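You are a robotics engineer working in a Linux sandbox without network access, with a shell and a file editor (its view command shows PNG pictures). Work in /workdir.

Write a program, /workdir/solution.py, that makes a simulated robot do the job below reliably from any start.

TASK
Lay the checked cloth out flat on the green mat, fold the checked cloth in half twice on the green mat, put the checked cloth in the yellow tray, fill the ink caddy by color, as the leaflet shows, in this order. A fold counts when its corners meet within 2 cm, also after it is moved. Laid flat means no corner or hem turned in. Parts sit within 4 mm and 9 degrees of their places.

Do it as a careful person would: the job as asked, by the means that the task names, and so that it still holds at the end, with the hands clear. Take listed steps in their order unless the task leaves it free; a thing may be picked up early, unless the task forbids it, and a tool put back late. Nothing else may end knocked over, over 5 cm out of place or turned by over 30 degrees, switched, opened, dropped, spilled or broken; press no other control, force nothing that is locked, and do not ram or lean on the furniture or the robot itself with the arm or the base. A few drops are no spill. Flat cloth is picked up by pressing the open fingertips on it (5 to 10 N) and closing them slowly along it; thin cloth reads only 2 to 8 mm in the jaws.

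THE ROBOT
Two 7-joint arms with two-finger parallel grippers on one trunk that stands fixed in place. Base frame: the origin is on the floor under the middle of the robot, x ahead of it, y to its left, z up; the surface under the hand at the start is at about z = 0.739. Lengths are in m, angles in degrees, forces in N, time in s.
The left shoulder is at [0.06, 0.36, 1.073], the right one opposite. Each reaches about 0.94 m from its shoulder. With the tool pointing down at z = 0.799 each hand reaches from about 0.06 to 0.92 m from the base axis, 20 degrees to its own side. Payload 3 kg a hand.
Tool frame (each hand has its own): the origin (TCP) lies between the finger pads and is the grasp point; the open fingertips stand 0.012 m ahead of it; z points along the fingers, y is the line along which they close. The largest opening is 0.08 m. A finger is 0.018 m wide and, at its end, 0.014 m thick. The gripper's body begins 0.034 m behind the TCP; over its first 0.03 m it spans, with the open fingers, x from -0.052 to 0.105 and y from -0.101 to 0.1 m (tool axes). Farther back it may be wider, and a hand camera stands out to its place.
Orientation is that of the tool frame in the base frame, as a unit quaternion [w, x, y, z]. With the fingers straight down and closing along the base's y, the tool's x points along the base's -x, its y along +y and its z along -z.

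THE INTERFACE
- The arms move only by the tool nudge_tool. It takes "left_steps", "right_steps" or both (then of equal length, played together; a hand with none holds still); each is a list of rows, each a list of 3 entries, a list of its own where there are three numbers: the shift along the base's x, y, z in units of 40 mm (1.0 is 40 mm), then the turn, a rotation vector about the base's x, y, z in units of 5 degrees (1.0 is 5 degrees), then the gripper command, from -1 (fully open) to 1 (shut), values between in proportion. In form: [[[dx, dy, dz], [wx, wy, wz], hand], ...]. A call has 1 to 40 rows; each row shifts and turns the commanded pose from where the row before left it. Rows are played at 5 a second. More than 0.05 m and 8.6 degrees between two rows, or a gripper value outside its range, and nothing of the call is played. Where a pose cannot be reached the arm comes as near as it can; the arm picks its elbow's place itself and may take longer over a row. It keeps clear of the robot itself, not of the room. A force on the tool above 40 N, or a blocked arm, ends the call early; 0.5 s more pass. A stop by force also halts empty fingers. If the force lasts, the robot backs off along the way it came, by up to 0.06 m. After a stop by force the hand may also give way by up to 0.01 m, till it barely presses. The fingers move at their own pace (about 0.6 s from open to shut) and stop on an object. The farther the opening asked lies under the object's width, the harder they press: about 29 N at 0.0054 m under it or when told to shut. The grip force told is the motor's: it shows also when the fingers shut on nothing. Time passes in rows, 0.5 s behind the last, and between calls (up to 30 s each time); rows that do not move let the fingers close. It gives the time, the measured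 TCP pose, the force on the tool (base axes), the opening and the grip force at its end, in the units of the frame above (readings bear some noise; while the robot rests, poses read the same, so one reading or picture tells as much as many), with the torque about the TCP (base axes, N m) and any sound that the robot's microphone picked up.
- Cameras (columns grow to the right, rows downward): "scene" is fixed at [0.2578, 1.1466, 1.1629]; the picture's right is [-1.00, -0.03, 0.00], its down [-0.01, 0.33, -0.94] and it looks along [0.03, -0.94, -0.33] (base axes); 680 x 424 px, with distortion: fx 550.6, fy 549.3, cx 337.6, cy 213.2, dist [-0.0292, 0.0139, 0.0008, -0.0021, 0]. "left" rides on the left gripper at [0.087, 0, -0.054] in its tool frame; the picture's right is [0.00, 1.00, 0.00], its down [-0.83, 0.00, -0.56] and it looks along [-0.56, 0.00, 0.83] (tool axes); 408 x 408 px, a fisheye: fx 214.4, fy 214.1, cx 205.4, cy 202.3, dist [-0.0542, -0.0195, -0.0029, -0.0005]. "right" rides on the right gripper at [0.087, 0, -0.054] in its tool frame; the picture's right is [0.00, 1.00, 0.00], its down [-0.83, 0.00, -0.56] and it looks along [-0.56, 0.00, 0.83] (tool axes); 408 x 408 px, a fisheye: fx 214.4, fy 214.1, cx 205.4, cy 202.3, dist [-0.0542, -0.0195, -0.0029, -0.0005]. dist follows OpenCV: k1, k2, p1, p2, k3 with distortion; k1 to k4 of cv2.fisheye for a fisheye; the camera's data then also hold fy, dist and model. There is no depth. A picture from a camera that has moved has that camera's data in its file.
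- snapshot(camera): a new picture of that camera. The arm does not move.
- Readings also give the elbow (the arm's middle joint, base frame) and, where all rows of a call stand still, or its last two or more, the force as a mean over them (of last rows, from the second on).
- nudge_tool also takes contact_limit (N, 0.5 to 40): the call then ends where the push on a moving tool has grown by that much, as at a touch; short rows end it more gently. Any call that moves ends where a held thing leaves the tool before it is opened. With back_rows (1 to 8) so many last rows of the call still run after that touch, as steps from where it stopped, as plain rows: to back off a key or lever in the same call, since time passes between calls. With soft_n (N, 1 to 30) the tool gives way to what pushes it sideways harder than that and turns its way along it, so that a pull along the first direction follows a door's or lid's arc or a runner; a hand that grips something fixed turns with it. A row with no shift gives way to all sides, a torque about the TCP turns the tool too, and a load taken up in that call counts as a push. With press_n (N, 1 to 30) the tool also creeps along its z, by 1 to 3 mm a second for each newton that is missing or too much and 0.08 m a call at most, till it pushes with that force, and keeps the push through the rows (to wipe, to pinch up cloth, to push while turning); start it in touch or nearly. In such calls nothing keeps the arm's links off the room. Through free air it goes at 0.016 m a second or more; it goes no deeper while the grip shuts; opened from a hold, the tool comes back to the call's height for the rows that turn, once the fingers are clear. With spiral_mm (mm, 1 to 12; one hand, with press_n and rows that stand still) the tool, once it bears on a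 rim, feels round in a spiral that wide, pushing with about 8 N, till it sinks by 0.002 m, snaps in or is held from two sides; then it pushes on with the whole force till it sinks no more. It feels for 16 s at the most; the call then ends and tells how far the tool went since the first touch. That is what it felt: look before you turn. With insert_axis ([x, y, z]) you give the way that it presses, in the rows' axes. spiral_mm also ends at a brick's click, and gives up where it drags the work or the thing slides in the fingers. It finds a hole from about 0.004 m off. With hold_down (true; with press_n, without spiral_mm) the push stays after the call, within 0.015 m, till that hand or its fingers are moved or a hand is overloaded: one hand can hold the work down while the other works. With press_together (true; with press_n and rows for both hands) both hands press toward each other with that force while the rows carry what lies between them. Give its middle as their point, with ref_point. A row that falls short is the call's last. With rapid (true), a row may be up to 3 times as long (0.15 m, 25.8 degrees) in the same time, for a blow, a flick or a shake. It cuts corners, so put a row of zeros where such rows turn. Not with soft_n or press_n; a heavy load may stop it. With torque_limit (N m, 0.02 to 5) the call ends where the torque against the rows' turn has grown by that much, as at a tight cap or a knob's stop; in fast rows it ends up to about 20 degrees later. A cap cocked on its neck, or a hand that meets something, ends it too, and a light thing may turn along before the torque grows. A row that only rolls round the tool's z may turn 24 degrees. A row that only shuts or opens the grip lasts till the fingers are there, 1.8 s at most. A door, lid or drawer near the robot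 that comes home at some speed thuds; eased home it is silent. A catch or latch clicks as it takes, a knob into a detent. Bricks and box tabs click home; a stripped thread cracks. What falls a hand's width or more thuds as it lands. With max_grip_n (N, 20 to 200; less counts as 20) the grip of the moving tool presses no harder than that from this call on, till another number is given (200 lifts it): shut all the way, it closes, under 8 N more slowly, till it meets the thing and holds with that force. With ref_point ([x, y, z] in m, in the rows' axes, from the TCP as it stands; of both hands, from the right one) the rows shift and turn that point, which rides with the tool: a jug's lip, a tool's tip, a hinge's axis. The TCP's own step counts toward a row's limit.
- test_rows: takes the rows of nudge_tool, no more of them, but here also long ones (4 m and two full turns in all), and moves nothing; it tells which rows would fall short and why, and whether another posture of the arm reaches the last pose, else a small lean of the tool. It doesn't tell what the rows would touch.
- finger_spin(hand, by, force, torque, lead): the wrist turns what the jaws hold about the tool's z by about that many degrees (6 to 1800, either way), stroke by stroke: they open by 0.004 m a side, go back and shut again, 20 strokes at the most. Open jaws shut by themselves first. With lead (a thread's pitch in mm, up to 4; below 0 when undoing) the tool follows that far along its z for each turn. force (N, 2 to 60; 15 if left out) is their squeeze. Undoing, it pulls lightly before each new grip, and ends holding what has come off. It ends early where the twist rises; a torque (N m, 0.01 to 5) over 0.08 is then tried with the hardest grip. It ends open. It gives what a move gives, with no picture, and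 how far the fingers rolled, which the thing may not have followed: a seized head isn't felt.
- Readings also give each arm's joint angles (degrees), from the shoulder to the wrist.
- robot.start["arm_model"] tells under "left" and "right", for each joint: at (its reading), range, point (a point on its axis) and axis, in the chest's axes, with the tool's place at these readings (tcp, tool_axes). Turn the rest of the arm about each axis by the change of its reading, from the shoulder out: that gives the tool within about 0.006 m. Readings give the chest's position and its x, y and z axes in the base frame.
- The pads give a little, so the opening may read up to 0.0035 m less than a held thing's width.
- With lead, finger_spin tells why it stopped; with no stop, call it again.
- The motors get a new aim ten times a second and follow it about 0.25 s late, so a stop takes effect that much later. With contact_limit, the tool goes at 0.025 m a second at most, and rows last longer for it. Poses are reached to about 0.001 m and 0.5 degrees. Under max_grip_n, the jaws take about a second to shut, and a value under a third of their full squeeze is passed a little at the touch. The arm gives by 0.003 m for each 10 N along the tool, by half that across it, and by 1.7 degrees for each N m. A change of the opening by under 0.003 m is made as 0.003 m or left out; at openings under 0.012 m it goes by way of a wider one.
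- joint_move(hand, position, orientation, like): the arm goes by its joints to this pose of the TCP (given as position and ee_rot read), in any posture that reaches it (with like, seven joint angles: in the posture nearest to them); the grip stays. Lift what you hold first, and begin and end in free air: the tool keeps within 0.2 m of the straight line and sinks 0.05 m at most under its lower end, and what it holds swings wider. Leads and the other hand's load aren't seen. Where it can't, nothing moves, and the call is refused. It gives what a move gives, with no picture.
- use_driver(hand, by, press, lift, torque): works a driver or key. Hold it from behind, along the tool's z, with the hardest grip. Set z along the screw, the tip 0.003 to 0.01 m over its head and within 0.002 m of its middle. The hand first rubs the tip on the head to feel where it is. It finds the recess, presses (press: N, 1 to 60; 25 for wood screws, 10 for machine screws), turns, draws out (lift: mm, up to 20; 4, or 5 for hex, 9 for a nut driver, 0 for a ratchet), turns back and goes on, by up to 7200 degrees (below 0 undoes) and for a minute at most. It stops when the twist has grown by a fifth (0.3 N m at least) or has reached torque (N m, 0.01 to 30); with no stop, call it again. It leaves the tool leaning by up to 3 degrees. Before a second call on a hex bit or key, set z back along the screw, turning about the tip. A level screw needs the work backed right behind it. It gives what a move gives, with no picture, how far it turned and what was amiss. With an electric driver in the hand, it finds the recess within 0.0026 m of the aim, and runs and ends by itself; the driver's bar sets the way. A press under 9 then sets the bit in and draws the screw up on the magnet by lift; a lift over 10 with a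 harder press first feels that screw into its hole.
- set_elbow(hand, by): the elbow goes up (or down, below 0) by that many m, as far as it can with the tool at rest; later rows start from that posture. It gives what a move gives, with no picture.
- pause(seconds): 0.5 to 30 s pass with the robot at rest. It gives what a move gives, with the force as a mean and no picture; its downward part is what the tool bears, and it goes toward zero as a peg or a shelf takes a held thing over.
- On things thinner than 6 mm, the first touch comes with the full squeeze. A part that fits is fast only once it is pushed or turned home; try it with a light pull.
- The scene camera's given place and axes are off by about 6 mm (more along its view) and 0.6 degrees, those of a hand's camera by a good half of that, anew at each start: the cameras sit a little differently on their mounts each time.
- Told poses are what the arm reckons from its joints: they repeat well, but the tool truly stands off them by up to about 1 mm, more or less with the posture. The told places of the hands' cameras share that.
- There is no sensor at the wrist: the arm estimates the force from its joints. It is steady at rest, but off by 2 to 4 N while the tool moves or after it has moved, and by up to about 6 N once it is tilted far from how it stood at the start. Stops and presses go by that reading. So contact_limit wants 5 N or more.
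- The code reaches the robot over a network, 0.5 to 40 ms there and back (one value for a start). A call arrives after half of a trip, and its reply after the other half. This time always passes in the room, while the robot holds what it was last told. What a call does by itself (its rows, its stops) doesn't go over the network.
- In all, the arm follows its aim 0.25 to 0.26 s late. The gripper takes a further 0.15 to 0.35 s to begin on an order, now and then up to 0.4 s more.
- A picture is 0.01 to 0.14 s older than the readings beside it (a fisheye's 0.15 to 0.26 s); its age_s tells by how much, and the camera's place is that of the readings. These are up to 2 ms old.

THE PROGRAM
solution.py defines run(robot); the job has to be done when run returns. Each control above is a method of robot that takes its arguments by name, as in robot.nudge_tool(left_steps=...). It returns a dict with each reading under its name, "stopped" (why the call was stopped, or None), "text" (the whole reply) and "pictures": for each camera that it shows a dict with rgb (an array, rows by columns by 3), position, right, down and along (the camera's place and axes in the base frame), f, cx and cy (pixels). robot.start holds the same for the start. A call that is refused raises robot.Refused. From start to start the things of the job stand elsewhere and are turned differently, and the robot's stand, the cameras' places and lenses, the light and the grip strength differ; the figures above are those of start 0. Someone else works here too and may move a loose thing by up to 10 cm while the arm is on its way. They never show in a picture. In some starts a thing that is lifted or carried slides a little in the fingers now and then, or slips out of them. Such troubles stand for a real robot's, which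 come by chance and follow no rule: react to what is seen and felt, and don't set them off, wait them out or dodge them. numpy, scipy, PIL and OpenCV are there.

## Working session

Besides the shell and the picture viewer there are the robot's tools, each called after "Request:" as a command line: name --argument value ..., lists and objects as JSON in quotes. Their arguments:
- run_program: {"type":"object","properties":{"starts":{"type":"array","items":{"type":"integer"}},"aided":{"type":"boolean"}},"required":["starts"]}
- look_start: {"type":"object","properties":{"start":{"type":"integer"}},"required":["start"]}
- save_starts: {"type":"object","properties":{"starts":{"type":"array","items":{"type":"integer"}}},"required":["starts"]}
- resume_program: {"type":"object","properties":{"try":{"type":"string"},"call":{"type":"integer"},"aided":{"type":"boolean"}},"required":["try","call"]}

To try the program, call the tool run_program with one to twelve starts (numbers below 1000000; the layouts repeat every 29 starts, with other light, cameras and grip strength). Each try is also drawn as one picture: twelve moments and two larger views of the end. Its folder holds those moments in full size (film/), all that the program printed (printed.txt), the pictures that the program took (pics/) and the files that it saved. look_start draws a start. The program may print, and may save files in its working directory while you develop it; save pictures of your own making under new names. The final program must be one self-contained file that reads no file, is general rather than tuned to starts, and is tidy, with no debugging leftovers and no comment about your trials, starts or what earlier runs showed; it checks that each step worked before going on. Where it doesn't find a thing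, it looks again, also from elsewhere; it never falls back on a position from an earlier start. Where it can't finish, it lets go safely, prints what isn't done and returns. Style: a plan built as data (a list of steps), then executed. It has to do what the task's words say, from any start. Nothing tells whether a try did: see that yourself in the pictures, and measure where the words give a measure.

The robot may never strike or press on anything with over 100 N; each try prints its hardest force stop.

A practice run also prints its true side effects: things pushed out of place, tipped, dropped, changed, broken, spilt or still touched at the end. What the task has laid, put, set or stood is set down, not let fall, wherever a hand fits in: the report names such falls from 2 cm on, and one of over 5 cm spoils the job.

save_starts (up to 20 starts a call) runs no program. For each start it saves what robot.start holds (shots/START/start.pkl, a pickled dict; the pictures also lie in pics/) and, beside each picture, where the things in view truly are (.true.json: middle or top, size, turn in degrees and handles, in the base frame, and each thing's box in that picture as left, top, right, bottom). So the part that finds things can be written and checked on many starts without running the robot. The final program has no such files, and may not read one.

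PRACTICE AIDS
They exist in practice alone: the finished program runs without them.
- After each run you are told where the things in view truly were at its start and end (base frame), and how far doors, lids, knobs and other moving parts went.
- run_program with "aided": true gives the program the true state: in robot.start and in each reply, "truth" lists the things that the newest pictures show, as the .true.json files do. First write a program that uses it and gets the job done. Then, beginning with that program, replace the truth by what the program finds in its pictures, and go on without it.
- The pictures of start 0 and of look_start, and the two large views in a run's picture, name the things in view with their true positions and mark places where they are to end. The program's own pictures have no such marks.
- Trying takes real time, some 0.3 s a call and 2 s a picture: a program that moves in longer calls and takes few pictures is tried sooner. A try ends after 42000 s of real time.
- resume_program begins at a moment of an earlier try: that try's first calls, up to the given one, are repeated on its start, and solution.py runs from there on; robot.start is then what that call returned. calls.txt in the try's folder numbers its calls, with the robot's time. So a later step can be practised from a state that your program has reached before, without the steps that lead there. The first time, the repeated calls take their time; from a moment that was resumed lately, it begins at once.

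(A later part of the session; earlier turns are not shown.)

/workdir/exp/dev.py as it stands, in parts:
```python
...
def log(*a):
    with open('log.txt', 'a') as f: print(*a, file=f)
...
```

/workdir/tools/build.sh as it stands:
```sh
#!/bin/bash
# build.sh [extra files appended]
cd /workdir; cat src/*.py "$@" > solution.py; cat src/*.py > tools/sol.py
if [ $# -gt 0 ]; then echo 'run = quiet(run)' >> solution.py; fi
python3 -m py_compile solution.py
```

```bash
cd /workdir && for f in exp/dev.py exp/devc.py exp/devp.py exp/devh.py exp/e47.py exp/e52.py exp/e50.py tools/fs.sh tools/lg.sh tools/hv.sh tools/st.sh; do echo "=== $f"; cat $f; done
```

```text
=== exp/dev.py
# ---- development hooks
import pickle, os, time, sys, traceback
_T0 = time.time(); _N = [0]; TRUTH = {}
np.set_printoptions(precision=4, suppress=True, linewidth=200)
def log(*a):
    with open('log.txt', 'a') as f: print(*a, file=f)
_picture = Arms.picture
def _pic(self, hand):
    o = self.robot.snapshot(camera=hand)
    for t in o.get('truth') or []: TRUTH.setdefault(t['name'], {}).update(t)
    p = Picture(o["pictures"][hand], self.pose(hand), self.opening(hand), self.mount[hand])
    names = [f.name for f in traceback.extract_stack()[:-1] if f.filename == __file__ or 'solution' in f.filename]
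    names = [n for n in names if n not in ('run', 'look_at', 'look_from', '<listcomp>', '<lambda>', '_w')]
    _N[0] += 1; p.number = _N[0]
    pickle.dump(dict(o, tool=(p.tool.p, p.tool.r.as_quat()), opening=p.opening, mount=self.mount[hand], clock=self.state['clock'], table=getattr(self, 'tab', None) and self.tab.mat and (self.tab.mat.centre, self.tab.mat.size, self.tab.mat.yaw, self.tab.mat_z)),
                open('snap%03d_%s_%s.pkl' % (_N[0], hand[0], '.'.join(names[-2:])), 'wb'))
    return p
Arms.picture = _pic
_play = Arms.play
def _pl(self, tracks, **k):
    s = _play(self, tracks, **k)
    extra = [l for l in self.state['text'].split('\n') if not l.startswith(('stops so far', 'left_', 'right_', 'chest', 'clock', 'left joints', 'right joints'))]
    with open('moves.txt', 'a') as f:
        print('%.1f' % self.state['clock'], '%.0f' % (time.time() - _T0), '.'.join(x.name for x in traceback.extract_stack()[-5:-1]), k, *[(h, len(t), t[-1][0].p, self.pose(h).p, '%.1f' % self.pose(h).gap(t[-1][0])[1], self.opening(h), self.state[h + '_gripper_force'], self.state[h + '_contact_force'], self.state[h + '_joint angles']) for h, t in tracks.items()], extra, file=f)
    if extra and 'as much as was asked' not in extra[0] and not ('press_n' in k and 'left the tool' in extra[0]): log('   !! %.1f' % self.state['clock'], '.'.join(x.name for x in traceback.extract_stack()[-4:-1]), ' | '.join(extra)[:110])
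    return s
Arms.play = _pl
_tinit = Table.__init__
def _ti(self, arms): _tinit(self, arms); arms.tab = self
Table.__init__ = _ti
_survey = Table.survey
def _sv(self):
    key = '/workdir/exp/cal_%s.pkl' % os.getcwd().split('start')[-1]
    if self.arms.robot.start.get('clock', 1) > 0:
        c, s, y, self.mat_z, self.arms.mount = pickle.load(open(key, 'rb')); self.mat = Rect(c, s, y); self.edge = -0.2045
        self.arms.asked_opening = {h: self.arms.opening(h) if self.arms.state[h + '_gripper_force'] < 2 else 0 for h in HANDS}
        return
    _survey(self)
    pickle.dump((self.mat.centre, self.mat.size, self.mat.yaw, self.mat_z, self.arms.mount), open(key, 'wb'))
    log('survey', self.mat, '%.4f' % self.mat_z, self.arms.mount, TRUTH.get('green mat'))
Table.survey = _sv
def true_cloth():
    return np.array(TRUTH['checked cloth']['own_corners']) if 'checked cloth' in TRUTH else None
def mm(v): return str((np.asarray(v) * 1000).round().astype(int).tolist()).replace(' ', '')
def variant():
    k = int(open('/workdir/exp/k').read()); open('/workdir/exp/k', 'w').write(str(k + 1)); return k
def scene(a, tag='', focus=None, zoom=70, quietly=False):
    o = a.robot.snapshot(camera='scene')
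    for t in o.get('truth') or []: TRUTH.setdefault(t['name'], {}).update(t)
    _N[0] += 1
    c = TRUTH.get('checked cloth')
    if focus is None and c: focus = np.array(c['centre']) + [0, 0, 0.02]
    pickle.dump(dict(o, focus=focus, zoom=zoom), open('snap%03d_s_%s.pkl' % (_N[0], tag), 'wb'))
    if c and tag and not quietly: log('  #%d %s' % (_N[0], tag), (true_cloth() * 1000).round().astype(int).tolist(), 'top', c['top_z'], 'open', c['lies_open'])
    return true_cloth()
def quiet(f):
    def _w(robot):
        try: f(robot)
        except Exception as e:
            open('crash.txt', 'w').write(traceback.format_exc()); print('CRASH', repr(e), [(x.name, x.lineno) for x in traceback.extract_tb(e.__traceback__)[-4:]])
    return _w
def fold_report():
    c = true_cloth() * 1000
    m, t = TRUTH['green mat'], TRUTH.get('yellow tray')
    ref = t if t and np.linalg.norm(c.mean(0)[:2] / 1000 - (t.get('centre') or t['top'])[:2]) < 0.14 else m
    c = np.c_[Rect(np.zeros(2), 0, wrap(ref['yaw'], 90)).local(c), c[:, 2]]
    D = np.linalg.norm(c[:, None] - c, axis=-1); P = np.linalg.norm((c[:, None] - c)[..., :2], axis=-1)
    if D.max() < 90: return 'ALL4 %.0f ' % D.max() + mm((c[[2, 3, 0]] - c[1]) / 1000) + ' x%.0f' % c[0, 0]
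    for pairs in (((0, 1), (3, 2)), ((0, 3), (1, 2))):
        if max(D[p] for p in pairs) < 90: return 'HALF ' + mm([(c[i] - c[j]) / 1000 for i, j in pairs])
    return 'sides ' + str([int(D[i, i - 1]) for i in range(4)])
def watch(cls, name, pic=True):
    f = getattr(cls, name)
    def _w(self, *a, **k):
        try: return f(self, *a, **k)
        finally:
            ar = self.arms
            aided = 'truth' in ar.robot.start
            if aided: scene(ar, name, quietly=True)
            log('%.0f' % ar.state['clock'], 'c%d' % _CALLS[0], '#%d' % _N[0], name, *[round(ar.opening(h) * 1000, 1) for h in HANDS if 0 < ar.opening(h) < 0.012], *([fold_report(), 'top %.0f' % (1000 * (TRUTH['checked cloth']['top_z'] - ar.tab.mat_z)), TRUTH['checked cloth']['lies_open']] if aided else []))
    setattr(cls, name, _w)
_CALLS = [0]
_ainit = Arms.__init__
class _Counted:
    def __init__(s, r): s._r = r
    def __getattr__(s, n):
        v = getattr(s._r, n)
        if n in ('start', 'Refused'): return v
        _CALLS[0] += 1; return v
def _ai(self, robot): _ainit(self, _Counted(robot))
Arms.__init__ = _ai
_sinit = Sight.__init__
def _si(self, table, pictures, *a, **k):
    _sinit(self, table, pictures, *a, **k); r = self.rect
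    log('   sight', [p.number for p in pictures], 'at', mm(table.mat.local(r.centre)), 'size', mm(r.size), 'yaw %.1f' % (r.yaw - table.mat.yaw), 'area %.2f' % (self.area / CLOTH_SIDE ** 2), 'gaps', mm(self.corner_gaps()))
Sight.__init__ = _si
_follow = Sight.follow
def _fo(self, frame, outline):
    m = _follow(self, frame, outline); log('   follow', mm(frame.local(m.world([0.15, 0])) - [0.15, 0]), '%.1f' % (m.yaw - frame.yaw)); return m
Sight.follow = _fo
for _n in ('pinch', 'unpleat', 'pat', 'slide', 'let_go'): watch(Fingers, _n)
watch(Fingers, 'take_overhang')
START = int(os.getcwd().split('start')[-1])
def closeup(t, xy, yaw, hand=None, h=0.022):
    a = t.arms; r = facing(yaw, 22)
    pose = on_tips(np.asarray(xy)[:2] + 0.005 * heading(yaw), t.mat_z + h, r)
    hand = hand or max(HANDS, key=lambda k: min(a.reserve(k, pose), 0.05) + 0.001 * SIDE[k])
    if a.reserve(hand, pose) < 0.01: return
    t.make_room(hand, xy); t.travel({hand: pose}, FULL_OPENING); a.picture(hand)
=== exp/devc.py
PRESS=8
_ch=Cloth.choose_hold
def _c(self,*a):
    r=_ch(self,*a);log('   hold',r[0].hand,r[0].yaw,r[0].lean,'%.2f'%r[1],r[2]);return r
Cloth.choose_hold=_c
_to=Fingers.take_overhang
def _t(self,hold,*a):
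    try: _to(self,hold,*a)
    finally: self.arms.picture(hold.hand);log('   tilt %.0f'%np.degrees(np.arccos(-self.arms.pose(hold.hand).r.apply(UP)[2])))
Fingers.take_overhang=_t
def rep(a,tag):
    scene(a,tag,quietly=True);log('%.0f'%a.state['clock'],'c%d'%_CALLS[0],'#%d'%_N[0],tag,fold_report(),'top %.0f'%(1000*(TRUTH['checked cloth']['top_z']-a.tab.mat_z)))
def d_press(t,f,xy,yaw,force,rows=10,opening=0.0,floor=None,to=None,hands=HANDS):
    a=t.arms; floor=t.mat_z if floor is None else floor
    hand,rs=t.stance([xy]+([to] if to is not None else []),[yaw],hands); r=rs[0]
    t.make_room(hand,xy)
    p={hand:on_tips(xy,floor,r)}
    f.hover(p,opening);f.land(p)
    s=a.pose(hand); d=at(to-xy,0) if to is not None else np.zeros(3)
    a.play({hand:[(Pose(s.p+d*k,r),opening) for k in np.r_[0,np.linspace(0,1,rows)]]},press_n=force,insert_axis=[0,0,-1])
    rep(a,'  down')
    a.lift([hand],0.04)
class _S:
    def smooth(self, start, end, floor, hands=HANDS):
        """Smooths the cloth from start to end, in strokes of one finger while the other holds it down."""
        ahead, length = unit(end - start), np.linalg.norm(end - start) - FINGER_THICKNESS
        strokes = int(np.ceil(length / FULL_OPENING))
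        stride = length / strokes
        spots = [start + ahead * (FINGER_THICKNESS / 2 + stride * k) for k in range(strokes)]
        hand, rs = self.table.stance([xy + ahead * stride / 4 for xy in spots], [angle_of(ahead) + 90], hands)
        self.table.make_room(hand, min(start, end, key=lambda xy: SIDE[hand] * xy[1]))
        for xy, r in zip(spots, rs):
            pose = {hand: on_tips(xy, floor, r)}
            self.hover(pose, 0.002, 0.09 if xy is spots[0] else 0.0)
            self.land(pose)
            self.arms.play({hand: [(self.arms.pose(hand).shifted(at(ahead, 0) * opening / 2), opening)
                                   for opening in np.linspace(0.01, stride, 9)]}, press_n=PRESS, insert_axis=[0, 0, -1])
            self.arms.lift([hand], self.HOVER)

Fingers.smooth=_S.smooth
=== exp/devp.py
# ---- parts hooks
def _tp(part):
    t = TRUTH.get(part.name.replace('refill', 'ink refill').replace('cube', 'ink cube'))
    return t
def _err(part):
    t = _tp(part)
    return (mm(part.pose.p - t['centre']) + (' tilt %d/%d' % (part.tilt, t['tilt']) if t['tilt'] + part.tilt > 3 else '')) if t and part.pose else '-' if part.pose else 'NONE'
def after(cls, name, f):
    g = getattr(cls, name)
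    def _w(self, *a, **k):
        r = g(self, *a, **k); f(self, r, *a); return r
    setattr(cls, name, _w)
_LM = [None]
_bm = best_match
def best_match(*a):
    _LM[0] = _bm(*a); return _LM[0]
_SH = [0]
after(View, 'fit_caddy', lambda s, r, *a: _SH.__setitem__(0, r[1]))
after(Caddy, 'fit_camera', lambda s, r: log('mount', (s.arms.mount[s.hand] * 1000).round(1)))
after(Caddy, 'find', lambda s, r: log('%.0f c%d caddy' % (s.arms.state['clock'], _CALLS[0]), mm(s.table.mat.local(s.rect.centre)), '%.2f' % _SH[0]))
after(Caddy, 'find_parts', lambda s, r: log('%.0f c%d #%d parts' % (s.arms.state['clock'], _CALLS[0], _N[0]), *[_err(p) for p in s.loose()]))
after(Caddy, 'confirm_loose', lambda s, r, p: log('%.0f c%d #%d' % (s.arms.state['clock'], _CALLS[0], _N[0]), p.name, r, _err(p), '%.2f %.2f' % (_LM[0].paint, _LM[0].outline), 'yaw %.0f lean %.0f' % (s.arms.pose(s.hand).yaw, np.degrees(np.arcsin(-s.arms.pose(s.hand).r.apply([1, 0, 0])[2])))))
after(Caddy, 'confirm_seated', lambda s, r, p, v: log('    seated', p.name, r, mm((_LM[0].pose.p - s.seat_of(p).p)[:2]), '%.2f' % _LM[0].outline, 'cad %.2f' % _SH[0]))
after(Filler, 'set_down', lambda s, r, *a: log('    set down'))
=== exp/devh.py
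def loc(t):
    c=true_cloth();return mm(np.c_[t.mat.local(c),c[:,2]-t.mat_z])
def hrep(t,tag):
    scene(t.arms,tag,zoom=130,quietly=True);log('%.0f'%t.arms.state['clock'],'c%d'%_CALLS[0],'#%d'%_N[0],tag,loc(t),TRUTH['checked cloth']['lies_open'])
=== exp/e47.py
_print=print
def print(*a,**k):
    if 'file' in k: return _print(*a,**k)
    log('>>',*a)
    if not a[0].startswith('Done'): _print(*a)
for _n in ('fold_again','stow'): watch(Cloth,_n)
=== exp/e52.py
BIAS={'left':0,'right':0.0};ASIDE=-0.005;SLOW=2
TILTS,LOW,DEPTH,HEM,SHIFT=(-34,-26,-18,-10,-2),0.027,0.021,0.043,-0.003
HOOK=rep
_mp=make_plan
def make_plan(r):
    p=_mp(r)[:5]
    for s in p: s.attempts=1
    return p
=== exp/e50.py
def inward_at(sight,tip):
    near=sight.grid.xy[sight.mask&(np.linalg.norm(sight.grid.xy-tip,axis=-1)<0.045)]
    return unit(near.mean(0)-tip)
def is_clear(t,pose):
    corners=pose.p+pose.r.apply(BODY_CORNERS);x,y=t.mat.local(corners).T;z=corners[:,2]-t.z
    return (x-z/LEAFLET_SLOPE).max()<0.185 and not np.any((y<-0.21)&(z<0.07))
class Sp:
    def __init__(s,c): s.c=c;s.t=c.table;s.a=c.arms;s.f=c.fingers
    def grip(s,hand,sight,tip,swings,W=0.05):
        t=s.t;inward=inward_at(sight,tip);spot=tip+(W/2+0.016)*inward
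        if t.mat.local(tip)[0]<t.edge+0.003: return
        for sw in swings:
            r=t.leaning(hand,[spot],angle_of(inward)+90*SIDE[hand]+sw)
            p=on_tips(spot,t.mat_z,r)
            if not t.shortfall(hand,[spot],r) and is_clear(t,p): log('   grip',hand,mm(t.mat.local(tip)),'inward %.0f'%angle_of(inward),sw);return p
    def take(s,hand,p,W=0.05):
        s.f.hover({hand:p},W,0.13);s.f.pinch({hand:p},W);s.a.picture(hand)
        return s.f.holding([hand])
    def take_tip(s,hand,look,pick):
        for W in (0.06,0.076):
            sight=Sight(s.t,[s.t.look_at(hand,*look)])
            if s.take(hand,s.grip(hand,sight,pick(sight.outline),(0,20,-20,40,-40,60,-60,180),W),W): return
        raise Trouble('missed')
    def stretch(s,x,h,yaw):
        t,a,f=s.t,s.a,s.f;lane=t.mat.shifted(s.c.HOME)
        span=np.linalg.norm(a.pose('left').p-a.pose('right').p)
        def pose(k,sp): return on_tips(lane.world([x,SIDE[k]*sp/2+0.03]),t.mat_z+h,facing(t.mat.yaw-SIDE[k]*yaw))
        a.lift(HANDS,0.1)
        f.draw({k:pose(k,span) for k in HANDS},0.15)
        hrep(t,'hang')
        st=a.glide({k:pose(k,0.4) for k in HANDS},0.025,contact_limit=6)
        sp=np.linalg.norm(a.pose('left').p-a.pose('right').p)
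        log('   span %.3f %.3f'%(span,sp),bool(st),[a.state[k+'_contact_force'] for k in HANDS],[a.opening(k) for k in HANDS])
        hrep(t,'stretched')
        return sp-0.012
    def spread(s,sight):
        t,a,f,c=s.t,s.a,s.f,s.c;mat=t.mat
        first='left' if mat.centre[1]>-0.05 else 'right';second=OTHER[first];sd=SIDE[first]
        order=np.argsort(-np.linalg.norm(sight.outline-sight.middle,axis=1))[::5]
        p=next(filter(None,(s.grip(first,sight,sight.outline[k],(0,180)) for k in order)))
        t.make_room(first,p.p);t.make_room(first,mat.world([0,0.08-0.22*sd]));s.take(first,p)
        a.lift([first],0.2)
        way=[a.within_reach(first,on_tips(mat.world([-0.05,0.09+sd*y]),t.mat_z+np.interp(y,[-0.24,0.14,0.2],[0.42,0.05,0.02]),facing(mat.yaw))) for y in np.linspace(-0.24,0.2,24)]
        f.draw({first:way[0]},0.15);hrep(t,'hang');f.carry({first:way});hrep(t,'laid1')
        s.take_tip(second,(mat.world([-0.05,0.09-0.17*sd]),0.25,mat.yaw),lambda o:o[np.linalg.norm(o-a.pose(first).p[:2],axis=1).argmax()])
        span=s.stretch(0.0,0.28,20)
        lane=mat.shifted([0,0.06])
        def lay(xs,hs,yaw,span):
            up={k:t.leaning(k,lane.world([[x,SIDE[k]*span/2] for x in xs]),mat.yaw-SIDE[k]*yaw) for k in HANDS}
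            o=np.argsort(xs)
            ways={k:[on_tips(lane.world([x,SIDE[k]*span/2]),t.mat_z+np.interp(x,np.array(xs)[o],np.array(hs)[o]),up[k]) for x in np.linspace(xs[0],xs[-1],24)] for k in HANDS}
            f.draw({k:w[0] for k,w in ways.items()});f.carry(ways)
        lay([0.11,-0.1,-0.16],[0.25,0.05,0.02],20,span);hrep(t,'laid2')
        f.let_go([first],-mat.axes[0])
        s.take_tip(first,(mat.world([0.03,0.06+0.08*sd]),0.25,mat.yaw-45*sd),lambda o:o[mat.local(o)[:,0].argmax()])
        span=s.stretch(-0.15,0.32,45)
        lane=mat.shifted(c.HOME)
        lay([-0.2,0.03,0.09],[0.28,0.04,0.015],45,span);hrep(t,'laid3')
        for k in HANDS: f.unpleat([k],heading(mat.yaw+45*SIDE[k]))
        hrep(t,'end')
_mr=Table.make_room
Table.make_room=lambda s,h,xy: None if not s.arms.asked_opening[OTHER[h]] else _mr(s,h,xy)
def run(robot):
    a=Arms(robot);t=Table(a);t.survey();t.edge=-0.2045;c=Cloth(t)
    Sp(c).spread(c.look([t.mat.world([-0.08,0.33])],0.3))
    s=c.look_at_mat()
=== tools/fs.sh
#!/bin/bash
cd /workdir; for d in runs/$1*; do echo "== ${d#runs/} $(grep '^V' $d/log.txt)"; grep -E "pat HALF|held|released ALL4|pat ALL4|let_go|>> Tr" $d/log.txt | head -${2:-8} | sed -E 's/^[0-9]+ c[0-9]+ #[0-9]+ //; s/ALL4 //; s/ 0\.[0-9]+$//' | cut -c1-90; done
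=== tools/lg.sh
#!/bin/bash
cd /workdir; for d in runs/$1*; do echo == $d; grep -v ^survey $d/log.txt | grep -E "${2:-.}" | cut -c1-170; done
=== tools/hv.sh
#!/bin/bash
cd /workdir/tools; rm -f ../v/a.png; python3 sn.py -s ${3:-300} -c ${4:-6} $(for d in ../runs/$1*; do echo ${d#../runs/},$(ls $d | grep ^snap | grep -E "$2" | cut -c5-7 | sed 's/^0*//' | paste -sd,),999; done)
=== tools/st.sh
#!/bin/bash
cd /workdir; for d in runs/$1*; do echo "${d#runs/}: $(grep -E "${2:-take_overhang|released| pat |!!|TROUBLE}" $d/log.txt | sed -E 's/^[0-9]+ c[0-9]+ #[0-9]+ //;s/ 0\.[0-9]+$//;s/take_overhang ([0-9.]*).*/grip \1/;s/ALL4 //;s/released ([0-9]+).* top/rel \1 top/;s/\],\[/ /g;s/\[\[/(/;s/\]\]/)/' | cut -c1-70| paste -sd'|')"; done
```

```bash
cd /workdir && cp -r src src_bak_1240 && cat > exp/e54.py <<'E'
_mp=make_plan
def make_plan(r):
    p=_mp(r)
    for s in p[1:5]: s.attempts=2
    return p
E
cat > exp/e52.py <<'E'
_mp=make_plan
def make_plan(r):
    p=_mp(r)[:5]
    for s in p: s.attempts=1
    return p
E
cat > tools/fs.sh <<'E'
#!/bin/bash
cd /workdir; for d in runs/$1*; do echo "${d#runs/}: $(grep -E "pat HALF|fold_again|stow|>> (Tr|Not)" $d/log.txt | grep -v '!!' | head -${2:-8} | sed -E 's/^[0-9]+ c[0-9]+ #[0-9]+ //; s/ALL4 //; s/ 0\.[0-9]+$//;s/pat HALF/H/;s/fold_again/Q/;s/stow/T/;s/ x[0-9-]+//;s/\],\[/ /g;s/\[\[/(/;s/\]\]/)/' | cut -c1-70 | paste -sd'|')"; done
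E
tools/build.sh exp/dev.py exp/devc.py exp/devp.py exp/e47.py exp/e54.py
```

```text
(no output)
```

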